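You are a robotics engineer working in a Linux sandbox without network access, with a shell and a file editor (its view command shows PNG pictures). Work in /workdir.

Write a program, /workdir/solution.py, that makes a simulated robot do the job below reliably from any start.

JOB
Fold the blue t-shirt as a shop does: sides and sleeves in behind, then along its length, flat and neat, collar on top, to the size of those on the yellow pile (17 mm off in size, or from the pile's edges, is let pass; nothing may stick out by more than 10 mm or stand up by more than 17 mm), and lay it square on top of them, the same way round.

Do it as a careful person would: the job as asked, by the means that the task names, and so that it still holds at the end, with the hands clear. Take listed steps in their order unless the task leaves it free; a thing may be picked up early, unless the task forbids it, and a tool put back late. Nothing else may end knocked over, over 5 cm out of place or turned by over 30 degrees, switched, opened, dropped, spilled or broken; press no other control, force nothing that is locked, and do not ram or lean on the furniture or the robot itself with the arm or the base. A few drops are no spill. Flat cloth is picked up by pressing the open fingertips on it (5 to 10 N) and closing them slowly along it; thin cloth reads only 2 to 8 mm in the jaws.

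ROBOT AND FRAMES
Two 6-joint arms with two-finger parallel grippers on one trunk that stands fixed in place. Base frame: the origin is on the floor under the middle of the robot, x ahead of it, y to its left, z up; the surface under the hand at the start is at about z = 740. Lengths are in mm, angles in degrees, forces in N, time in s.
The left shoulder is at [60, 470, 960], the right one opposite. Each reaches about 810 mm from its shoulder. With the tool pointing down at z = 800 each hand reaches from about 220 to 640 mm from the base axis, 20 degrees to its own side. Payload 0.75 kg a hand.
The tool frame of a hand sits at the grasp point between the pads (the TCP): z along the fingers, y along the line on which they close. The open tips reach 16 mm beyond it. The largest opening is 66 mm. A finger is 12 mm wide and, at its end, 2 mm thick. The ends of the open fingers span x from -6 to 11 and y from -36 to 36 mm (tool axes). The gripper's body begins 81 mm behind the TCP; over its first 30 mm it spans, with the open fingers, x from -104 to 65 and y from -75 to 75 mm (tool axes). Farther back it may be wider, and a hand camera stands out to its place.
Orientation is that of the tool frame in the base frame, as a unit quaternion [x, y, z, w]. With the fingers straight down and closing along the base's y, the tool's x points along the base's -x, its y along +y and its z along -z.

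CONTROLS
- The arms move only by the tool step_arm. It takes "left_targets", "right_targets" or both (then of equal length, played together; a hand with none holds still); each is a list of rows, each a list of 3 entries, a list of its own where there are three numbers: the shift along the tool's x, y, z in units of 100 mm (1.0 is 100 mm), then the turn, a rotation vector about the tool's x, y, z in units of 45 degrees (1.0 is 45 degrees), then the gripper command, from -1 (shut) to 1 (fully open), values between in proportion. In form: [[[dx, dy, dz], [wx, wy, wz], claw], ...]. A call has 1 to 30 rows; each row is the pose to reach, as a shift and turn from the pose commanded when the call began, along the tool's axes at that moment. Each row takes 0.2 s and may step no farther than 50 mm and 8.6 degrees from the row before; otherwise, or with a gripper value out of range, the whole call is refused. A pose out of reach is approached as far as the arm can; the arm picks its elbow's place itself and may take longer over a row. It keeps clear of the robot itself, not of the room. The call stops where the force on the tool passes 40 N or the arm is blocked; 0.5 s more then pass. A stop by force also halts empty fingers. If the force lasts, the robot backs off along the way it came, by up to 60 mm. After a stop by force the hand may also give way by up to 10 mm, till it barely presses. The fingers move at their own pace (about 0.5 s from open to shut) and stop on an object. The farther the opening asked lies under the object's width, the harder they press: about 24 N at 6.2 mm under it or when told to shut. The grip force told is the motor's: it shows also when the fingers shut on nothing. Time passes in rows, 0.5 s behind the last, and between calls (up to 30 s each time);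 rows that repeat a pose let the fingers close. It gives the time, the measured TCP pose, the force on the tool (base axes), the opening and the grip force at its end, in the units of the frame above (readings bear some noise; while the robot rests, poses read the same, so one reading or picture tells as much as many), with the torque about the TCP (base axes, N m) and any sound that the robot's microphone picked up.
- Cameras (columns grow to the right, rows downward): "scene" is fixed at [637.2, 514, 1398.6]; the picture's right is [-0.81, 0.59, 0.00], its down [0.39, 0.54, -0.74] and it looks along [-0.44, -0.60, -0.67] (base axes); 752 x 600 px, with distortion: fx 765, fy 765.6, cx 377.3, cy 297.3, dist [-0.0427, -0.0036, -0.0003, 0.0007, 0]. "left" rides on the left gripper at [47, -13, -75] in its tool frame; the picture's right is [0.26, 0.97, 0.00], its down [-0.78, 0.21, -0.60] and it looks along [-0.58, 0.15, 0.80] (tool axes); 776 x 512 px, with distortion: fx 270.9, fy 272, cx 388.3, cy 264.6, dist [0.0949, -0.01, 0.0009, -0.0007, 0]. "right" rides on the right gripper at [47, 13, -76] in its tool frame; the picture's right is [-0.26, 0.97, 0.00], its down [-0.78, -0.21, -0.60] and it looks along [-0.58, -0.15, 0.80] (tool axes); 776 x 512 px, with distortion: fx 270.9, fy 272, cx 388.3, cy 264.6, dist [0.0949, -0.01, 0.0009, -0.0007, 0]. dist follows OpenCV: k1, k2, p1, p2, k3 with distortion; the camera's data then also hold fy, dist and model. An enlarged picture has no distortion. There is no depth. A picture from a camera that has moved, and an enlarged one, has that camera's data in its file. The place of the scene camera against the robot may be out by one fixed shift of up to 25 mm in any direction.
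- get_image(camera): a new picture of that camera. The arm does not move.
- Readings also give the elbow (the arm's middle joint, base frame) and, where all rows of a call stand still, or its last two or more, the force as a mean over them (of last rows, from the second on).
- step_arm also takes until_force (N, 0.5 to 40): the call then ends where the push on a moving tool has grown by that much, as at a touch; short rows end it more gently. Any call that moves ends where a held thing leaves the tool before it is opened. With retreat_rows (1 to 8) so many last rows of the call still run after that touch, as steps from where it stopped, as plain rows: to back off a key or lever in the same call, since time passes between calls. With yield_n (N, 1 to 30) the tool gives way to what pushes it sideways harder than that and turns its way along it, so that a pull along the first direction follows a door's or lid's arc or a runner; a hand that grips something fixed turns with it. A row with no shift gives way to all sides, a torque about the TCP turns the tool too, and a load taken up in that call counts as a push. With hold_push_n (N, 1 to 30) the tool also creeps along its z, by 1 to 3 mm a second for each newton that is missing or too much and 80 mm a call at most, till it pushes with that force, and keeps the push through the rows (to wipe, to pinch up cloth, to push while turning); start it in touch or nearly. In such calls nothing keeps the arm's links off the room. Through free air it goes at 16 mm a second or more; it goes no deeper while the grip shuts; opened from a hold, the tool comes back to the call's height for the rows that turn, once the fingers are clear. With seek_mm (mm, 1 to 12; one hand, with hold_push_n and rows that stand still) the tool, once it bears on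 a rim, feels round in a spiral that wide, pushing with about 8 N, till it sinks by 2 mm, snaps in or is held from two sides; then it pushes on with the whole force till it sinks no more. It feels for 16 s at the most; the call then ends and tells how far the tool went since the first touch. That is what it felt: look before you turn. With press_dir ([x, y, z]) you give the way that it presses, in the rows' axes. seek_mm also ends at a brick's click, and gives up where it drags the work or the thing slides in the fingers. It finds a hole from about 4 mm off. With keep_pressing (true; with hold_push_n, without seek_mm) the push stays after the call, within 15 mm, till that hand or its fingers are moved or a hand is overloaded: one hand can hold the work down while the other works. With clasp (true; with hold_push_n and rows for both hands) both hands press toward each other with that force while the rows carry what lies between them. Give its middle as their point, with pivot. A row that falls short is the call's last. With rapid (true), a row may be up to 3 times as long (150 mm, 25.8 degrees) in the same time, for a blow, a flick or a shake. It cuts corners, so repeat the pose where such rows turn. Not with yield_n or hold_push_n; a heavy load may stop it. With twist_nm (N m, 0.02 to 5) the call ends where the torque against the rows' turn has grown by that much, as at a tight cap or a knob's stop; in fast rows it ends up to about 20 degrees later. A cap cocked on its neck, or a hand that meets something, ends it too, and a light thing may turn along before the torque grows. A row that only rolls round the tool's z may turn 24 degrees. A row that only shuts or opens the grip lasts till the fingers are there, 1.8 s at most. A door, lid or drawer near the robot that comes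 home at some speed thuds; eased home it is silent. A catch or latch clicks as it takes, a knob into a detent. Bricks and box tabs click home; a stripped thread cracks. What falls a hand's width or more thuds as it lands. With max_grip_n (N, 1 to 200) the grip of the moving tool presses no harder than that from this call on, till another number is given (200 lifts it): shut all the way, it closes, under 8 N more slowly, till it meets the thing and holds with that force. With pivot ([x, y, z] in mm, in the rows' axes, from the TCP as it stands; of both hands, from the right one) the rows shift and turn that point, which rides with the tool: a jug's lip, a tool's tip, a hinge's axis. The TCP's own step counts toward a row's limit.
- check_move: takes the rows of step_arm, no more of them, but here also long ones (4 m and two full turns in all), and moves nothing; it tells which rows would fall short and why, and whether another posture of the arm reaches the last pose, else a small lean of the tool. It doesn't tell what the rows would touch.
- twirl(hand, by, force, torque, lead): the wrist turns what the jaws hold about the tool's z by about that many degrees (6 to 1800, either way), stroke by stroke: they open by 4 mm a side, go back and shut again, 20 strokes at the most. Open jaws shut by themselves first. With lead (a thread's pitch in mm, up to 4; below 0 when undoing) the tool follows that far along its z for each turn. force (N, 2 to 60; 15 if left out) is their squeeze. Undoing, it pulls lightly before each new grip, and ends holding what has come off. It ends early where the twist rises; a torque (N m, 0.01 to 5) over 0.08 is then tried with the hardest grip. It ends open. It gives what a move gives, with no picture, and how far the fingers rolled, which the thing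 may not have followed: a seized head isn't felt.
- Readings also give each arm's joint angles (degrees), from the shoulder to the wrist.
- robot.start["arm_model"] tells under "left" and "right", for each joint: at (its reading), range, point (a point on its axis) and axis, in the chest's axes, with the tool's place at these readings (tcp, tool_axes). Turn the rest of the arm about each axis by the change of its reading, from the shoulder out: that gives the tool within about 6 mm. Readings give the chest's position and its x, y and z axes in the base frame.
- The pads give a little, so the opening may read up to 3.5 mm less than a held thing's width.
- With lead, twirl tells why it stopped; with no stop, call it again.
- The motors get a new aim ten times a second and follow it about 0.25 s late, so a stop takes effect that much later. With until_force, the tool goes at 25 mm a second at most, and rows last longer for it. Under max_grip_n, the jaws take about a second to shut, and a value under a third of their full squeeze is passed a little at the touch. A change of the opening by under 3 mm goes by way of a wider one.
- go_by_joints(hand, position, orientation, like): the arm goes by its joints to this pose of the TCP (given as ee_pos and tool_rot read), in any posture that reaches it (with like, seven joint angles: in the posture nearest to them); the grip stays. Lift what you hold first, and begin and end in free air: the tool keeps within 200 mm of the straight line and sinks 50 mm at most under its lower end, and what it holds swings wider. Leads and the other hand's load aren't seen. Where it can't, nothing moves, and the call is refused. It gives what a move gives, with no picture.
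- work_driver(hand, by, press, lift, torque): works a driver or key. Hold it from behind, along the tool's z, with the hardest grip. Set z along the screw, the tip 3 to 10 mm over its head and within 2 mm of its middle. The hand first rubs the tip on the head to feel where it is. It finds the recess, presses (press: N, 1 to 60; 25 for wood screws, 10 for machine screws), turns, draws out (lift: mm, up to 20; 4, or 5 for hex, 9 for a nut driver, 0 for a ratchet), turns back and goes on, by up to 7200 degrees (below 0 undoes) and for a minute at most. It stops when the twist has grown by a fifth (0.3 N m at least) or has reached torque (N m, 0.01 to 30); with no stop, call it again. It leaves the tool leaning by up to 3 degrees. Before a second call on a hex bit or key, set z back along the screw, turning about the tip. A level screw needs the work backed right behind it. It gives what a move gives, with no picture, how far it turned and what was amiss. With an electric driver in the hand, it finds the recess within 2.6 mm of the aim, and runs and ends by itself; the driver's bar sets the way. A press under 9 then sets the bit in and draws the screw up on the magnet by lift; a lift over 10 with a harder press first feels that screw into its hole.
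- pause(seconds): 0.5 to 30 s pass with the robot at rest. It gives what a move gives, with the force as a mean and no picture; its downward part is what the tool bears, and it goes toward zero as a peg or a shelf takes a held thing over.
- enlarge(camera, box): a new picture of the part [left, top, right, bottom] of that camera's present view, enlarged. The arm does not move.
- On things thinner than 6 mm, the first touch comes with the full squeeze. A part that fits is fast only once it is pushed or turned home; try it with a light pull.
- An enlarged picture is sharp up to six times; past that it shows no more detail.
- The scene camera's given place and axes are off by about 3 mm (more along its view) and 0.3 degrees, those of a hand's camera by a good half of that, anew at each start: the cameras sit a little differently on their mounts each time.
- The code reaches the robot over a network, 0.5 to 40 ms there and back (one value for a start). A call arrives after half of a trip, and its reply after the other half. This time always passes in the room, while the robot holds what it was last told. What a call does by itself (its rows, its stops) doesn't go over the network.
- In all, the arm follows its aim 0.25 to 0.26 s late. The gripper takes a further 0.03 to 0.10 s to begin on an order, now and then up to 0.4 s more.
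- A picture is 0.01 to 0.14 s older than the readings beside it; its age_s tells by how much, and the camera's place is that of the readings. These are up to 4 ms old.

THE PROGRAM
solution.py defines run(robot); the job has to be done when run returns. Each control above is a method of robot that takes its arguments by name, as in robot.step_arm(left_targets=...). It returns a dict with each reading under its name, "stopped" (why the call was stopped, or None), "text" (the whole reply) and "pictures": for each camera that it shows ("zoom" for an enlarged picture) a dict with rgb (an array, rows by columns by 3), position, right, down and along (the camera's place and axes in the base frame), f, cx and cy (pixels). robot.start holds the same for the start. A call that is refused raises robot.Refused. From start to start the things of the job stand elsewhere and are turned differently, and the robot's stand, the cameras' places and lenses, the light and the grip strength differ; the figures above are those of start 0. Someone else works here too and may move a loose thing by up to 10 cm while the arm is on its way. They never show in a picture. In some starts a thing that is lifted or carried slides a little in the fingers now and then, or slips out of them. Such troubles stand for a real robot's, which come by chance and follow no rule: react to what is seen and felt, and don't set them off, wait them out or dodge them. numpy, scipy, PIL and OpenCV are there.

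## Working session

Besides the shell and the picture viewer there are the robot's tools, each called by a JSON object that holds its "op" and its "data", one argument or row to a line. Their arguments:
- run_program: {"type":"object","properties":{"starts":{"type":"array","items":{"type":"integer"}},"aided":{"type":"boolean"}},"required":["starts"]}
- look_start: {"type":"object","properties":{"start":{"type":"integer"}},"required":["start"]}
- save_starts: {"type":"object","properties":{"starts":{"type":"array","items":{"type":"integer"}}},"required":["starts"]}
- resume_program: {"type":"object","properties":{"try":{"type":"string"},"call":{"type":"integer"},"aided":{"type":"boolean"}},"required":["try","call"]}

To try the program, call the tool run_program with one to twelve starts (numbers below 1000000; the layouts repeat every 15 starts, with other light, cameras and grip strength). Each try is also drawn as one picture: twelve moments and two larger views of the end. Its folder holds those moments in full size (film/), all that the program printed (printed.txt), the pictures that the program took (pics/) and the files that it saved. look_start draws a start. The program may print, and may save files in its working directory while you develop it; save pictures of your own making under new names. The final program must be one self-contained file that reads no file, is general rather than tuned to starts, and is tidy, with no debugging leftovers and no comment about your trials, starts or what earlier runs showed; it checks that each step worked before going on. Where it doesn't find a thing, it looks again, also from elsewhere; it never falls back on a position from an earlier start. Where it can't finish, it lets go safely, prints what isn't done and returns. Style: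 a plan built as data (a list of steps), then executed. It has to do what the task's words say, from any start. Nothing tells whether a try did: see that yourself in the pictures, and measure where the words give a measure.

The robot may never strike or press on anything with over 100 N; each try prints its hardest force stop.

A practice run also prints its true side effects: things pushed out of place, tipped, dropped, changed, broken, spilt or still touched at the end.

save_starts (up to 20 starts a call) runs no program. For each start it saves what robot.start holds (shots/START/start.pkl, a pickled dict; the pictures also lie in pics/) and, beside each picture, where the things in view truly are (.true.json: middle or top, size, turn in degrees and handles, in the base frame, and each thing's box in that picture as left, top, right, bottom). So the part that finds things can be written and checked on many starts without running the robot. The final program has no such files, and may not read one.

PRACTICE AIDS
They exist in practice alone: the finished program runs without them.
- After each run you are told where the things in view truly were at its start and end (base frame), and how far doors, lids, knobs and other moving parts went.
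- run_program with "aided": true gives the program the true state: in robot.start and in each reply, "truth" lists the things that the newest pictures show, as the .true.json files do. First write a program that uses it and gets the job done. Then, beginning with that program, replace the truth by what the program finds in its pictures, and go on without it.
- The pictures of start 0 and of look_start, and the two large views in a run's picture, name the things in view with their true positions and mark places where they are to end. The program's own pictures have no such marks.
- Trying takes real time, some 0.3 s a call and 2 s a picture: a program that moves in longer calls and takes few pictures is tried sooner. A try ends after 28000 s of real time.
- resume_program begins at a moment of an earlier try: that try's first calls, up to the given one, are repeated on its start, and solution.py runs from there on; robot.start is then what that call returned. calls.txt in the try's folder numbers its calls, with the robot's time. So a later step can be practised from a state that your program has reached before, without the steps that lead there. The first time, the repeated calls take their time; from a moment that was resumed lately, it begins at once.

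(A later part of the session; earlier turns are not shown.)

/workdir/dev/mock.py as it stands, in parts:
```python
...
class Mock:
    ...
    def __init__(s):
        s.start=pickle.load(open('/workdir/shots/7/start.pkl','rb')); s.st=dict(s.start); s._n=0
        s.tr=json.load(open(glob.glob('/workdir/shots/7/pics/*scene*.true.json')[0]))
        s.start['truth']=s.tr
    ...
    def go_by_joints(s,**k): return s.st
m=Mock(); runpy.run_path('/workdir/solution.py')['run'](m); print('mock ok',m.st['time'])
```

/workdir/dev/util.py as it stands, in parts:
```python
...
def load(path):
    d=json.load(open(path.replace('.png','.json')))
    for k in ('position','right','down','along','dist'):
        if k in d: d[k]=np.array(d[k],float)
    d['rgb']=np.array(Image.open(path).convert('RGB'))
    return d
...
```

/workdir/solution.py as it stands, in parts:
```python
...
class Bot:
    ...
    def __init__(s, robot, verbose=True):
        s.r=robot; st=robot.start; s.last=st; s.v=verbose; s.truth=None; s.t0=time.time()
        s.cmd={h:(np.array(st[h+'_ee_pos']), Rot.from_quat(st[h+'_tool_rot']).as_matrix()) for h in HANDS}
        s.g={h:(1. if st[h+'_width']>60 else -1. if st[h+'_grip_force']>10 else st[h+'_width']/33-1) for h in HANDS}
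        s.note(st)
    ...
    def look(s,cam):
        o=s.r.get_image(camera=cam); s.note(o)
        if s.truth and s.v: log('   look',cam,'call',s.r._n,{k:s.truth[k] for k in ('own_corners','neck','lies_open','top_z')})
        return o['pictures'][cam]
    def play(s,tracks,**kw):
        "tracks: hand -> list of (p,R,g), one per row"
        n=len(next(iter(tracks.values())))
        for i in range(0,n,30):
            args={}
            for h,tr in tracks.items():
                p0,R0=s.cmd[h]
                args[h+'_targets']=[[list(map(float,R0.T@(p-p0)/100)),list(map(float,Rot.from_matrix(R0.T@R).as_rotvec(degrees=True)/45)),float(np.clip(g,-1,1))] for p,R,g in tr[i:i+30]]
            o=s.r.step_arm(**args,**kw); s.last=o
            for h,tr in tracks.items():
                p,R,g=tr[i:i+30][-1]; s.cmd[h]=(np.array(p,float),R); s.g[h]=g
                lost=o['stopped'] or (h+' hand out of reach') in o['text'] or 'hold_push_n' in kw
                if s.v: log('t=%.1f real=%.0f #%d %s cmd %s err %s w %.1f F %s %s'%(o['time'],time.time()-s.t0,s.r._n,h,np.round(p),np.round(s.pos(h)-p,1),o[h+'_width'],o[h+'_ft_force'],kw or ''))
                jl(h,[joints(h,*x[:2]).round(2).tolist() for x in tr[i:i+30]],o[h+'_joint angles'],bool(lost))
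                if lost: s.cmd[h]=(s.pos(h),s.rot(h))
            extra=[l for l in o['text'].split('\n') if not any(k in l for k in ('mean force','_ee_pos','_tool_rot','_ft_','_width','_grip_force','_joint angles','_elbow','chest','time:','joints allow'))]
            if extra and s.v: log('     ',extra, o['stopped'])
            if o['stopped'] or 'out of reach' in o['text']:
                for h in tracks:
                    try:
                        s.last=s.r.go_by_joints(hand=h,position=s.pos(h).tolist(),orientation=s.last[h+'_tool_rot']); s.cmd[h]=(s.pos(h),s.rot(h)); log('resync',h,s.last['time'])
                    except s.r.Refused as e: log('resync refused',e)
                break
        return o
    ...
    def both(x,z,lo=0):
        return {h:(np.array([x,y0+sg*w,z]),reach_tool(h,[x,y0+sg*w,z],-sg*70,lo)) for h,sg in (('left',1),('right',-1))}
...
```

```bash
cd /workdir; cat > src/a_geometry.py <<'E'
"""Fold the blue t-shirt and lay it on the yellow pile. Lengths in mm, angles in degrees."""
import itertools

import cv2
import numpy as np
from scipy import ndimage
from scipy.spatial.transform import Rotation, Slerp
import json, pickle, time  #dbg
LOG = open('log.txt', 'w')  #dbg
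np.set_printoptions(precision=1, suppress=True, linewidth=200)  #dbg
def log(*a): print(*a, file=LOG, flush=True)  #dbg

HANDS = ("left", "right")
OTHER = {"left": "right", "right": "left"}
SIDE = {"left": 1, "right": -1}
SHOULDER = {hand: np.array([60.0, 470.0 * SIDE[hand], 960.0]) for hand in HANDS}
UPPER_ARM, FOREARM, HAND_LENGTH, ELBOW_KINK = 305.9, 300.0, 199.7, 11.3
FINGERS_DOWN = np.diag([-1.0, 1.0, -1.0])
OPEN, SHUT = 66.0, 0.0
TABLE = 740.0
UP = np.array([0.0, 0.0, 1.0])


class Setback(Exception):
    """A step did not give what the next one needs."""


# ---------------------------------------------------------------- geometry

def wrap(angle, period=360):
    return (angle + period / 2) % period - period / 2


def heading(angle):
    return np.array([np.cos(np.radians(angle)), np.sin(np.radians(angle))])


def angle_of(vector):
    return float(np.degrees(np.arctan2(vector[1], vector[0])))


def length(vector):
    return float(np.linalg.norm(vector))


def at(point, z):
    return np.array([point[0], point[1], z], float)


def about(axis, angle):
    """Rotation about the x (0), y (1) or z (2) axis."""
    c, s = heading(angle)
    i, j = (axis + 1) % 3, (axis + 2) % 3
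    matrix = np.eye(3)
    matrix[i, i], matrix[i, j], matrix[j, i], matrix[j, j] = c, -s, s, c
    return matrix


def turn_between(first, second):
    return float(np.degrees(np.arccos(np.clip((np.trace(first.T @ second) - 1) / 2, -1, 1))))


def tool(yaw=0.0, lean=0.0, toward=None):
    """Fingers down and turned by yaw, then leaned so that the tips point to the bearing toward."""
    toward = yaw if toward is None else toward
    return about(2, toward) @ about(1, -lean) @ about(2, yaw - toward) @ FINGERS_DOWN


def bearing(hand, point):
    return angle_of(np.asarray(point)[:2] - SHOULDER[hand][:2])


def links(q):
    """The frames of an arm's six links."""
    angles = (q[0], q[1] + ELBOW_KINK - 90, q[2] - ELBOW_KINK, q[3], q[4], q[5])
    return list(itertools.accumulate(map(about, (2, 1, 1, 0, 1, 0), angles), np.matmul))


def joint_axes(q):
    return np.array([frame[:, axis] for frame, axis in zip(links(q), (2, 1, 1, 0, 1, 0))])


def forward(hand, q):
    _, upper, fore, _, _, last = links(q)
    point = SHOULDER[hand] + UPPER_ARM * upper[:, 0] + FOREARM * fore[:, 0] + HAND_LENGTH * last[:, 0]
    return point, np.column_stack([-last[:, 2], last[:, 1], last[:, 0]])


def stretch(hand, point, axes):
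    """Distance from the shoulder to the wrist."""
    return length(point - HAND_LENGTH * axes[:, 2] - SHOULDER[hand])


def inverse(hand, point, axes, roll=0.0):
    """Joint angles for a tool pose, with the forearm's roll nearest to the given one."""
    wrist = point - HAND_LENGTH * axes[:, 2] - SHOULDER[hand]
    d = min(length(wrist), UPPER_ARM + FOREARM - 1)
    rise = angle_of((length(wrist[:2]), wrist[2]))
    rise += np.degrees(np.arccos((UPPER_ARM ** 2 + d ** 2 - FOREARM ** 2) / (2 * UPPER_ARM * d)))
    bend = np.degrees(np.arccos((d ** 2 - UPPER_ARM ** 2 - FOREARM ** 2) / (2 * UPPER_ARM * FOREARM)))
    fore = about(2, angle_of(wrist)) @ about(1, bend - rise)
    m = fore.T @ np.column_stack([axes[:, 2], axes[:, 1], -axes[:, 0]])
    q4, q5 = angle_of((-m[2, 0], m[1, 0])), angle_of((m[0, 0], length(m[1:, 0])))
    if abs(wrap(q4 - roll)) > 90:
        q4, q5 = wrap(q4 + 180), -q5
    rest = (about(0, q4) @ about(1, q5)).T @ m
    return np.array([angle_of(wrist), 90 - ELBOW_KINK - rise, bend + ELBOW_KINK, q4, q5, angle_of(rest[1:, 1])])


def reaches(hand, point, axes, limit=570.0):
    if not 170 < stretch(hand, point, axes) < limit:
        return False
    q = inverse(hand, point, axes)
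    return -98 < q[1] < 64 and abs(q[3]) < 80 and -98 < q[4] < 119 and abs(q[5]) < 165


def leaned(hand, point, axes, least=0, limit=570.0):
    """The given tool axes, leaned away from the shoulder no more than it takes to reach the point."""
    frame = about(2, bearing(hand, point))
    for lean in range(least, 100, 2):
        tilted = frame @ about(1, -lean) @ frame.T @ axes
        if reaches(hand, point, tilted, limit + max(0, lean - 40) * 0.6):
            return tilted
    raise Setback(f"the {hand} hand does not reach {np.round(point)}")

E
cat > src/b_arms.py <<'E'

# ---------------------------------------------------------------- motion

class Arms:
    """Both arms, moved in true poses: the joints' zero errors are taken out of aims and readings."""

    ROW_TIME, ROW_SHIFT, ROW_TURN = 0.2, 47.0, 8.1

    def __init__(self, robot):
        self.robot = robot
        self.reading = robot.start
        self.zero = {hand: np.zeros(6) for hand in HANDS}
        self.sent = {hand: self.read_joints(hand) for hand in HANDS}
        self.jaws = {hand: OPEN for hand in HANDS}
        self.truth = None; self.t0 = time.time()  #dbg

    def read_joints(self, hand):
        mirror = -SIDE[hand]
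        return np.delete(self.reading[hand + "_joint angles"], 2) * [mirror, 1, 1, mirror, 1, mirror]

    def read_pose(self, hand):
        axes = Rotation.from_quat(self.reading[hand + "_tool_rot"]).as_matrix()
        return np.array(self.reading[hand + "_ee_pos"], float), axes

    def pose(self, hand):
        return forward(hand, self.read_joints(hand) + self.zero[hand])

    def place(self, hand):
        return self.pose(hand)[0]

    def aim(self, hand):
        return forward(hand, self.sent[hand] + self.zero[hand])

    def lift_force(self, hand):
        return self.reading[hand + "_ft_force"][2]

    def holds(self, hand):
        return self.jaws[hand] == SHUT and self.reading[hand + "_width"] > 0.7

    def take_aim(self, hand):
        """Make the robot's commanded pose a known one: the place where the hand stands."""
        point, axes = self.read_pose(hand)
        self.sent[hand] = inverse(hand, point, axes, self.read_joints(hand)[3])
        try:
            self.reading = self.robot.go_by_joints(
                hand=hand, position=point.tolist(), orientation=Rotation.from_matrix(axes).as_quat().tolist(),
                like=list(self.reading[hand + "_joint angles"]))
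        except self.robot.Refused:
            pass
            log('take_aim refused', hand)  #dbg

    def play(self, tracks):
        """Send rows of (true joint angles, opening) for one hand or both."""
        for first in range(0, len(next(iter(tracks.values()))), 30):
            chunk = {hand: track[first:first + 30] for hand, track in tracks.items()}
            targets = {}
            for hand, track in chunk.items():
                origin, frame = forward(hand, self.sent[hand])
                targets[hand + "_targets"] = rows = []
                for q, jaws in track:
                    point, axes = forward(hand, q - self.zero[hand])
                    turn = Rotation.from_matrix(frame.T @ axes).as_rotvec(degrees=True)
                    rows.append([(frame.T @ (point - origin) / 100).tolist(), (turn / 45).tolist(),
                                 float(np.clip(2 * jaws / OPEN - 1, -1, 1))])
            self.reading = self.robot.step_arm(**targets)
            for hand, track in chunk.items():
                self.sent[hand], self.jaws[hand] = track[-1][0] - self.zero[hand], track[-1][1]
                log('  t=%.1f r=%.0f #%d' % (self.reading['time'], time.time() - self.t0, self.robot._n), hand[0], self.aim(hand)[0].round(), 'err', self.place(hand) - self.aim(hand)[0], 'rot %.0f' % turn_between(self.pose(hand)[1], self.aim(hand)[1]), 'w', self.reading[hand + '_width'], 'F', self.reading[hand + '_ft_force'], 'q', track[-1][0].round())  #dbg
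            if self.reading["stopped"] or "out of reach" in self.reading["text"]:
                log('STOP', self.reading['text'])  #dbg
                for hand in chunk:
                    self.take_aim(hand)
                raise Setback("a move was cut short")

    def follow(self, paths, speed, jaws=None, rest=0, ease=True):
        """Run along finely sampled joint paths together, at about the given speed."""
        costs = []
        for hand, path in paths.items():
            poses = [forward(hand, q - self.zero[hand]) for q in path]
            costs.append([max(length(b[0] - a[0]) / min(self.ROW_SHIFT, speed * self.ROW_TIME),
                              turn_between(a[1], b[1]) / self.ROW_TURN, np.abs(v - u).max() / 16, 1e-4)
                          for a, b, u, v in zip(poses, poses[1:], path, path[1:])])
        along = np.r_[0, np.cumsum(np.max(costs, axis=0))]
        ramp = 3.0 if ease and along[-1] > 2 else 1.0
        for count in itertools.count(1):
            pace = np.minimum(1, np.minimum(np.arange(1, count + 1), np.arange(count, 0, -1)) / ramp)
            if pace.sum() >= along[-1]:
                break
        marks = np.cumsum(pace) / pace.sum()
        tracks = {}
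        for hand, path in paths.items():
            start = self.jaws[hand]
            end = start if jaws is None else jaws[hand] if isinstance(jaws, dict) else jaws
            track = [(np.array([np.interp(mark * along[-1], along, joint) for joint in np.transpose(path)]),
                      start + (end - start) * mark) for mark in marks]
            tracks[hand] = track[:-1] + [(track[-1][0], end)] * (1 + rest)
        self.play(tracks)

    def swing(self, goals, speed=240, **how):
        """Go to {hand: (point, axes)} with all joints turning evenly."""
        self.follow({hand: np.linspace(self.sent[hand] + self.zero[hand], inverse(hand, *goal), 40)
                     for hand, goal in goals.items()}, speed, **how)

    def trace(self, stations, speed=180, **how):
        """Go in straight lines through a list of {hand: (point, axes)}."""
        paths = {}
        for hand in stations[0]:
            paths[hand] = path = [self.sent[hand] + self.zero[hand]]
            poses = [self.aim(hand)] + [station[hand] for station in stations]
            for (p0, a0), (p1, a1) in zip(poses, poses[1:]):
                turn = Slerp([0, 1], Rotation.from_matrix([a0, a1]))
                for part in np.linspace(0, 1, 13)[1:]:
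                    path.append(inverse(hand, p0 + (p1 - p0) * part, turn(part).as_matrix(), path[-1][3]))
        self.follow(paths, speed, **how)

    def shifted(self, shifts):
        return {hand: (self.aim(hand)[0] + shift, self.aim(hand)[1]) for hand, shift in shifts.items()}

    def shift(self, shifts, speed=150, **how):
        self.trace([self.shifted(shifts)], speed, **how)

    def settle(self, points, rounds=1):
        """Make up for the joints' friction and sag."""
        for _ in range(rounds):
            misses = {hand: point - self.place(hand) for hand, point in points.items()}
            if max(map(length, misses.values())) > 3:
                self.shift(misses)

    def look(self, hand):
        self.reading = self.robot.get_image(camera=hand)
        for t in (self.reading.get('truth') or {}).get('things', []):  #dbg
            if t['name'].startswith('blue'): self.truth = t; log('  truth', {k: t[k] for k in ('own_corners', 'neck', 'lies_open', 'top_z')})  #dbg
        log('  look', hand, self.robot._n, json.dumps([self.read_joints(hand).tolist(), self.zero[hand].round(2).tolist()]))  #dbg
        return View(hand, self.reading["pictures"][hand], self.read_joints(hand), self.zero[hand])

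E
cat > src/c_vision.py <<'E'

# ---------------------------------------------------------------- seeing

class View:
    """A hand camera's picture with the camera's true pose."""

    def __init__(self, hand, picture, joints, zero):
        self.hand, self.joints, self.rgb = hand, joints, picture["rgb"]
        self.lens = np.array([[picture["f"], 0, picture["cx"]], [0, picture["fy"], picture["cy"]], [0, 0, 1]])
        self.dist = np.array(picture["dist"], float)
        point, axes = forward(hand, joints)
        self.mount = (axes.T @ (picture["position"] - point),
                      axes.T @ np.column_stack([picture["right"], picture["down"], picture["along"]]))
        self.locate(zero)
        self.red, self.green, self.blue = np.log(cv2.GaussianBlur(np.float32(self.rgb), (0, 0), 1) + 6).transpose(2, 0, 1)

    def locate(self, zero):
        point, axes = forward(self.hand, self.joints + zero)
        self.position, self.axes = point + axes @ self.mount[0], axes @ self.mount[1]

    def sight(self, pixels):
        """Pixels as (x, y, 1) in the camera's axes."""
        flat = cv2.undistortPointsIter(np.reshape(pixels, (-1, 1, 2)).astype(float), self.lens, self.dist,
                                       None, None, (3, 30, 1e-7)).reshape(-1, 2)
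        return np.column_stack([flat, np.ones(len(flat))])

    def rays(self, pixels):
        rays = self.sight(pixels) @ self.axes.T
        return rays / np.linalg.norm(rays, axis=1, keepdims=True)

    def unhidden(self, x, y):
        """Whether the open fingers leave this line of sight free."""
        x = x * SIDE[self.hand]
        one = (y > -0.37 - 0.06 * x) & (x < -0.28) & (x < -0.396 - 0.58 * y)
        two = (x > 0.265 + 0.22 * y) & (y > -0.3375 + 0.45 * x)
        return ~(one | two)

    def project(self, points):
        """Columns and rows of points, and whether the picture shows them."""
        local = (points - self.position) @ self.axes
        depth = np.maximum(local[..., 2], 1e-3)
        x, y = np.clip(local[..., 0] / depth, -3, 3), np.clip(local[..., 1] / depth, -3, 3)
        k1, k2, p1, p2, _ = self.dist
        r2 = x * x + y * y
        gain = 1 + k1 * r2 + k2 * r2 * r2
        column = (x * gain + 2 * p1 * x * y + p2 * (r2 + 2 * x * x)) * self.lens[0, 0] + self.lens[0, 2]
        row = (y * gain + p1 * (r2 + 2 * y * y) + 2 * p2 * x * y) * self.lens[1, 1] + self.lens[1, 2]
        rows, columns = self.rgb.shape[:2]
        inside = (column > 1) & (column < columns - 2) & (row > 1) & (row < rows - 2) & (r2 < 3.5)
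        return column, row, inside & self.unhidden(x, y)

    def sample(self, layer, points):
        column, row, shown = self.project(points)
        return ndimage.map_coordinates(np.float32(layer), [row, column], order=1), shown

    def cloth(self):
        return grown(self.blue - self.red > 0.55, self.blue - self.red > 0.25)

    def yellow(self):
        return (np.minimum(self.red, self.green) - self.blue > 0.6) & (self.red - self.green < 0.45)

    def straight_edges(self):
        """For each straight edge of the room, the normal of its plane through the camera, scaled by its length."""
        grey = np.log(cv2.GaussianBlur(np.float32(self.rgb).mean(2), (0, 0), 1) / 12 + 1) * 80
        finder = cv2.createLineSegmentDetector(cv2.LSD_REFINE_STD, 0.8, 0.6, 1.0)
        found = finder.detect(np.uint8(np.clip(grey, 0, 255)))[0]
        if found is None:
            return np.zeros((0, 3))
        ends = found.reshape(-1, 2, 2)
        first, last = self.sight(ends[:, 0]), self.sight(ends[:, 1])
        keep = (np.linalg.norm(ends[:, 0] - ends[:, 1], axis=1) > 25) & self.unhidden(*((first + last) / 2).T[:2])
        first, last = (p / np.linalg.norm(p, axis=1, keepdims=True) for p in (first, last))
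        return np.cross(first, last)[keep]


def grown(seed, within, least=30):
    labels, count = ndimage.label(within)
    good = np.bincount(labels[seed & within], minlength=count + 1) > least
    return good[labels]


def joint_zeros(views):
    """The joints' zero errors that make the room's edges level, upright and square to the robot."""
    edges = [view.straight_edges() for view in views]
    size = np.linalg.norm(np.vstack(edges), axis=1)

    def slants(zero):
        normals, levers = [], []
        for view, found in zip(views, edges):
            view.locate(zero)
            normals.append(found @ view.axes.T)
            levers.append(np.cross(joint_axes(view.joints + zero)[None], normals[-1][:, None]))
        return np.vstack(normals) / size[:, None], np.radians(np.vstack(levers)) / size[:, None, None]

    normals, levers = slants(np.zeros(6))
    wrists = np.array(list(itertools.product(np.arange(-9, 9.1, 1.5), repeat=3)))
    slant = np.abs(normals + np.einsum("gj,njk->gnk", wrists, levers[:, 3:])).min(2)
    zero = np.r_[0, 0, 0, wrists[(np.exp(-(slant / 0.02) ** 2) @ size).argmax()]]
    prior = np.diag(1 / np.array([0.5, 0.5, 0.5, 3, 3, 3]) ** 2)
    for _ in range(12):
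        normals, levers = slants(zero)
        each, axis = np.arange(len(size)), np.abs(normals).argmin(1)
        slant, lever = normals[each, axis], levers[each, :, axis]
        weight = np.exp(-(slant / 0.015) ** 2) / (0.008 ** 2 + (0.002 / size) ** 2)
        zero = zero - np.linalg.solve((lever.T * weight) @ lever + prior, (lever.T * weight) @ slant + prior @ zero)
    slants(zero)
    return zero

E
cat > build.py <<'E'
"python3 build.py [--final] extra.py ...: joins src/*.py (and the extras) into solution.py"
import sys,glob,re
final='--final' in sys.argv; extra=[a for a in sys.argv[1:] if not a.startswith('--')]
t=''.join(open(f).read() for f in sorted(glob.glob('/workdir/src/*.py'))+extra)
if final: t=''.join(l for l in t.splitlines(True) if not l.rstrip().endswith('#dbg'))
open('/workdir/solution.py','w').write(t.rstrip()+'\n')
E
cat > dev/x1.py <<'E'
def run(robot):
    arms=Arms(robot)
    for h in HANDS: arms.take_aim(h)
    for p,yaw,lean in (((330,300,1100),0,0),((300,200,1100),-15,-10),((330,260,950),-70,15),((400,300,1000),55,10),((400,350,1150),85,45),((380,330,1100),125,20),((330,280,1100),-100,30)):
        G={}
        for h in HANDS:
            P=np.array(p,float)*[1,SIDE[h],1]; G[h]=(P,leaned(h,P,tool(SIDE[h]*yaw,lean)))
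        arms.swing(G)
        for h in HANDS: arms.look(h)
E
cat > dev/mock2.py <<'E'
"kinematic dry run of solution.py"
import sys,runpy,pickle,os,numpy as np,json,glob
from scipy.spatial.transform import Rotation as Rot
os.chdir('/tmp')
B=runpy.run_path('/workdir/solution.py')
class Mock:
    class Refused(Exception): pass
    def __init__(s):
        s.start=pickle.load(open('/workdir/shots/7/start.pkl','rb')); s.st=dict(s.start); s._n=0
        s.tr=json.load(open(glob.glob('/workdir/shots/7/pics/*scene*.true.json')[0]))
        s.start['truth']=s.tr; s.roll={'left':0,'right':0}
    def put(s,h,p,R):
        q=B['inverse'](h,p,R.as_matrix(),s.roll[h]); s.roll[h]=q[3]; m=-B['SIDE'][h]
        s.st[h+'_ee_pos']=list(p); s.st[h+'_tool_rot']=list(R.as_quat()); s.st[h+'_joint angles']=list(np.insert(q*[m,1,1,m,1,m],2,0)); return q
    def step_arm(s,left_targets=None,right_targets=None,**kw):
        s._n+=1; s.st=dict(s.st)
        for h,T in (('left',left_targets),('right',right_targets)):
            if not T: continue
            p0=np.array(s.st[h+'_ee_pos']); R0=Rot.from_quat(s.st[h+'_tool_rot']); pp,RR=p0,R0; bad=0
            assert len(T)<=30
            for d,w,g in T:
                p=p0+R0.apply(np.array(d)*100); R=R0*Rot.from_rotvec(np.array(w)*45,degrees=True)
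                k=3 if kw.get('rapid') else 1
                assert np.linalg.norm(p-pp)<=50*k and (RR.inv()*R).magnitude()*57.296<=8.6*k,(s._n,h,p,pp,(RR.inv()*R).magnitude()*57.296)
                q=s.put(h,p,R)
                if not B['reaches'](h,p,R.as_matrix(),600) and not bad: bad=1; print('call',s._n,h,'reach?',np.round(p),np.round(q),round(B['stretch'](h,p,R.as_matrix())))
                pp,RR=p,R
            s.st[h+'_width']=max(2,33*(g+1)); s.st[h+'_ft_force']=[0,0,max(0,760-p[2])]
        s.st['time']+=.5+.2*len(left_targets or right_targets); s.st['text']=''
        return s.st
    def get_image(s,camera): s._n+=1; return dict(s.st,truth=s.tr,pictures=s.start['pictures'])
    def pause(s,seconds): return s.st
    def go_by_joints(s,hand,position,orientation,like=None): s._n+=1; s.st=dict(s.st); s.put(hand,np.array(position),Rot.from_quat(orientation)); return s.st
m=Mock(); B['run'](m); print('mock ok',m.st['time'])
E
python3 build.py dev/x1.py && python3 dev/mock2.py; cat /tmp/log.txt | grep -v truth | head -40
```

```text
mock ok 21.599999999999998
  t=2.1 r=0 #3 l [ 330.  300. 1100.] err [0. 0. 0.] rot 0 w 66.0 F [0, 0, 0] q [-32.  -7.  91.   0.  97. -32.]
  t=2.1 r=0 #3 r [ 330. -300. 1100.] err [ 0.  0. -0.] rot 0 w 66.0 F [0, 0, 0] q [32. -7. 91.  0. 97. 32.]
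  look left 4 [[-32.19573393471323, -7.353338110769656, 90.74482484838144, -4.025247262913646e-15, 96.60851326238824, -32.19573393471322], [0.0, 0.0, 0.0, 0.0, 0.0, 0.0]]
  look right 5 [[32.195733934713246, -7.353338110769641, 90.74482484838148, 4.241814098972392e-15, 96.60851326238817, 32.19573393471323], [0.0, 0.0, 0.0, 0.0, 0.0, 0.0]]
  t=3.6 r=0 #6 l [ 300.  200. 1100.] err [ 0. -0. -0.] rot 0 w 66.0 F [0, 0, 0] q [-46.   7.  75.  -5. 107. -32.]
  t=3.6 r=0 #6 r [ 300. -200. 1100.] err [ 0.  0. -0.] rot 0 w 66.0 F [0, 0, 0] q [ 46.   7.  75.   5. 107.  32.]
  look left 7 [[-45.56822709453869, 6.628310676913685, 74.62500200252735, -5.3074697757150835, 107.30945804456054, -31.768844541467317], [0.0, 0.0, 0.0, 0.0, 0.0, 0.0]]
  look right 8 [[45.56822709453869, 6.628310676913699, 74.62500200252738, 5.307469775715083, 107.30945804456049, 31.768844541467317], [0.0, 0.0, 0.0, 0.0, 0.0, 0.0]]
  t=6.1 r=0 #9 l [330. 260. 950.] err [ 0. -0.  0.] rot 0 w 66.0 F [0, 0, 0] q [-33.  -7. 121. -11.  55.  43.]
  t=6.1 r=0 #9 r [ 330. -260.  950.] err [ 0.  0. -0.] rot 0 w 66.0 F [0, 0, 0] q [ 33.  -7. 121.  11.  55. -43.]
  look left 10 [[-32.61032217296555, -6.52838087435218, 120.5123735190875, -11.12885007044476, 54.51330719636897, 42.95059013973492], [0.0, 0.0, 0.0, 0.0, 0.0, 0.0]]
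  look right 11 [[32.61032217296556, -6.528380874352166, 120.51237351908752, 11.128850070444756, 54.51330719636894, -42.95059013973492], [0.0, 0.0, 0.0, 0.0, 0.0, 0.0]]
  t=10.2 r=0 #12 l [ 400.  300. 1000.] err [-0.  0.  0.] rot 0 w 66.0 F [0, 0, 0] q [-32.   4.  97.  10.  78. -89.]
  t=10.2 r=0 #12 r [ 400. -300. 1000.] err [ 0.  0. -0.] rot 0 w 66.0 F [0, 0, 0] q [ 32.   4.  97. -10.  78.  89.]
  look left 13 [[-31.790911115581213, 4.3001675518994915, 96.8404131045092, 10.19182732363095, 78.47361565894343, -88.79890430395896], [0.0, 0.0, 0.0, 0.0, 0.0, 0.0]]
  look right 14 [[31.790911115581206, 4.300167551899506, 96.84041310450922, -10.191827323630951, 78.47361565894337, 88.79890430395898], [0.0, 0.0, 0.0, 0.0, 0.0, 0.0]]
  t=12.3 r=0 #15 l [ 400.  350. 1150.] err [-0.  0. -0.] rot 0 w 66.0 F [0, 0, 0] q [ -39.   11.   69.   43.  119. -110.]
  t=12.3 r=0 #15 r [ 400. -350. 1150.] err [ 0. -0. -0.] rot 0 w 66.0 F [0, 0, 0] q [ 39.  11.  69. -43. 119. 110.]
  look left 16 [[-38.72509977506231, 11.449064640324337, 68.90865177252329, 42.93425189222925, 118.90627341387253, -109.52473769879961], [0.0, 0.0, 0.0, 0.0, 0.0, 0.0]]
  look right 17 [[38.725099775062304, 11.449064640324337, 68.90865177252333, -42.93425189222925, 118.90627341387248, 109.52473769879963], [0.0, 0.0, 0.0, 0.0, 0.0, 0.0]]
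  t=14.4 r=0 #18 l [ 380.  330. 1100.] err [0. 0. 0.] rot 0 w 66.0 F [0, 0, 0] q [ -29.   10.   72.   10.  116. -151.]
  t=14.4 r=0 #18 r [ 380. -330. 1100.] err [ 0. -0. -0.] rot 0 w 66.0 F [0, 0, 0] q [ 29.  10.  72. -10. 116. 151.]
  look left 19 [[-28.61476503827155, 10.230070320796628, 71.50970634616513, 9.73526568438862, 115.99017184028926, -150.7070780677142], [0.0, 0.0, 0.0, 0.0, 0.0, 0.0]]
  look right 20 [[28.614765038271543, 10.230070320796642, 71.50970634616523, -9.735265684388624, 115.99017184028916, 150.7070780677142], [0.0, 0.0, 0.0, 0.0, 0.0, 0.0]]
  t=20.9 r=0 #21 l [ 330.  281. 1100.] err [0. 0. 0.] rot 0 w 66.0 F [0, 0, 0] q [-18. -11.  99. -29.  88.  80.]
  t=20.9 r=0 #21 r [ 330. -281. 1100.] err [ 0. -0. -0.] rot 0 w 66.0 F [0, 0, 0] q [ 18. -11.  99.  29.  88. -80.]
  t=21.6 r=0 #22 l [ 330.  280. 1100.] err [0. 0. 0.] rot 0 w 66.0 F [0, 0, 0] q [-18. -11. 100. -30.  87.  83.]
  t=21.6 r=0 #22 r [ 330. -280. 1100.] err [ 0. -0.  0.] rot 0 w 66.0 F [0, 0, 0] q [ 18. -11. 100.  30.  87. -83.]
  look left 23 [[-17.693746703504782, -10.983605411112038, 99.63704263620295, -29.738159438750017, 87.3308210264774, 82.65761690068068], [0.0, 0.0, 0.0, 0.0, 0.0, 0.0]]
  look right 24 [[17.693746703504768, -10.983605411112052, 99.63704263620299, 29.738159438750017, 87.33082102647737, -82.65761690068071], [0.0, 0.0, 0.0, 0.0, 0.0, 0.0]]
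```

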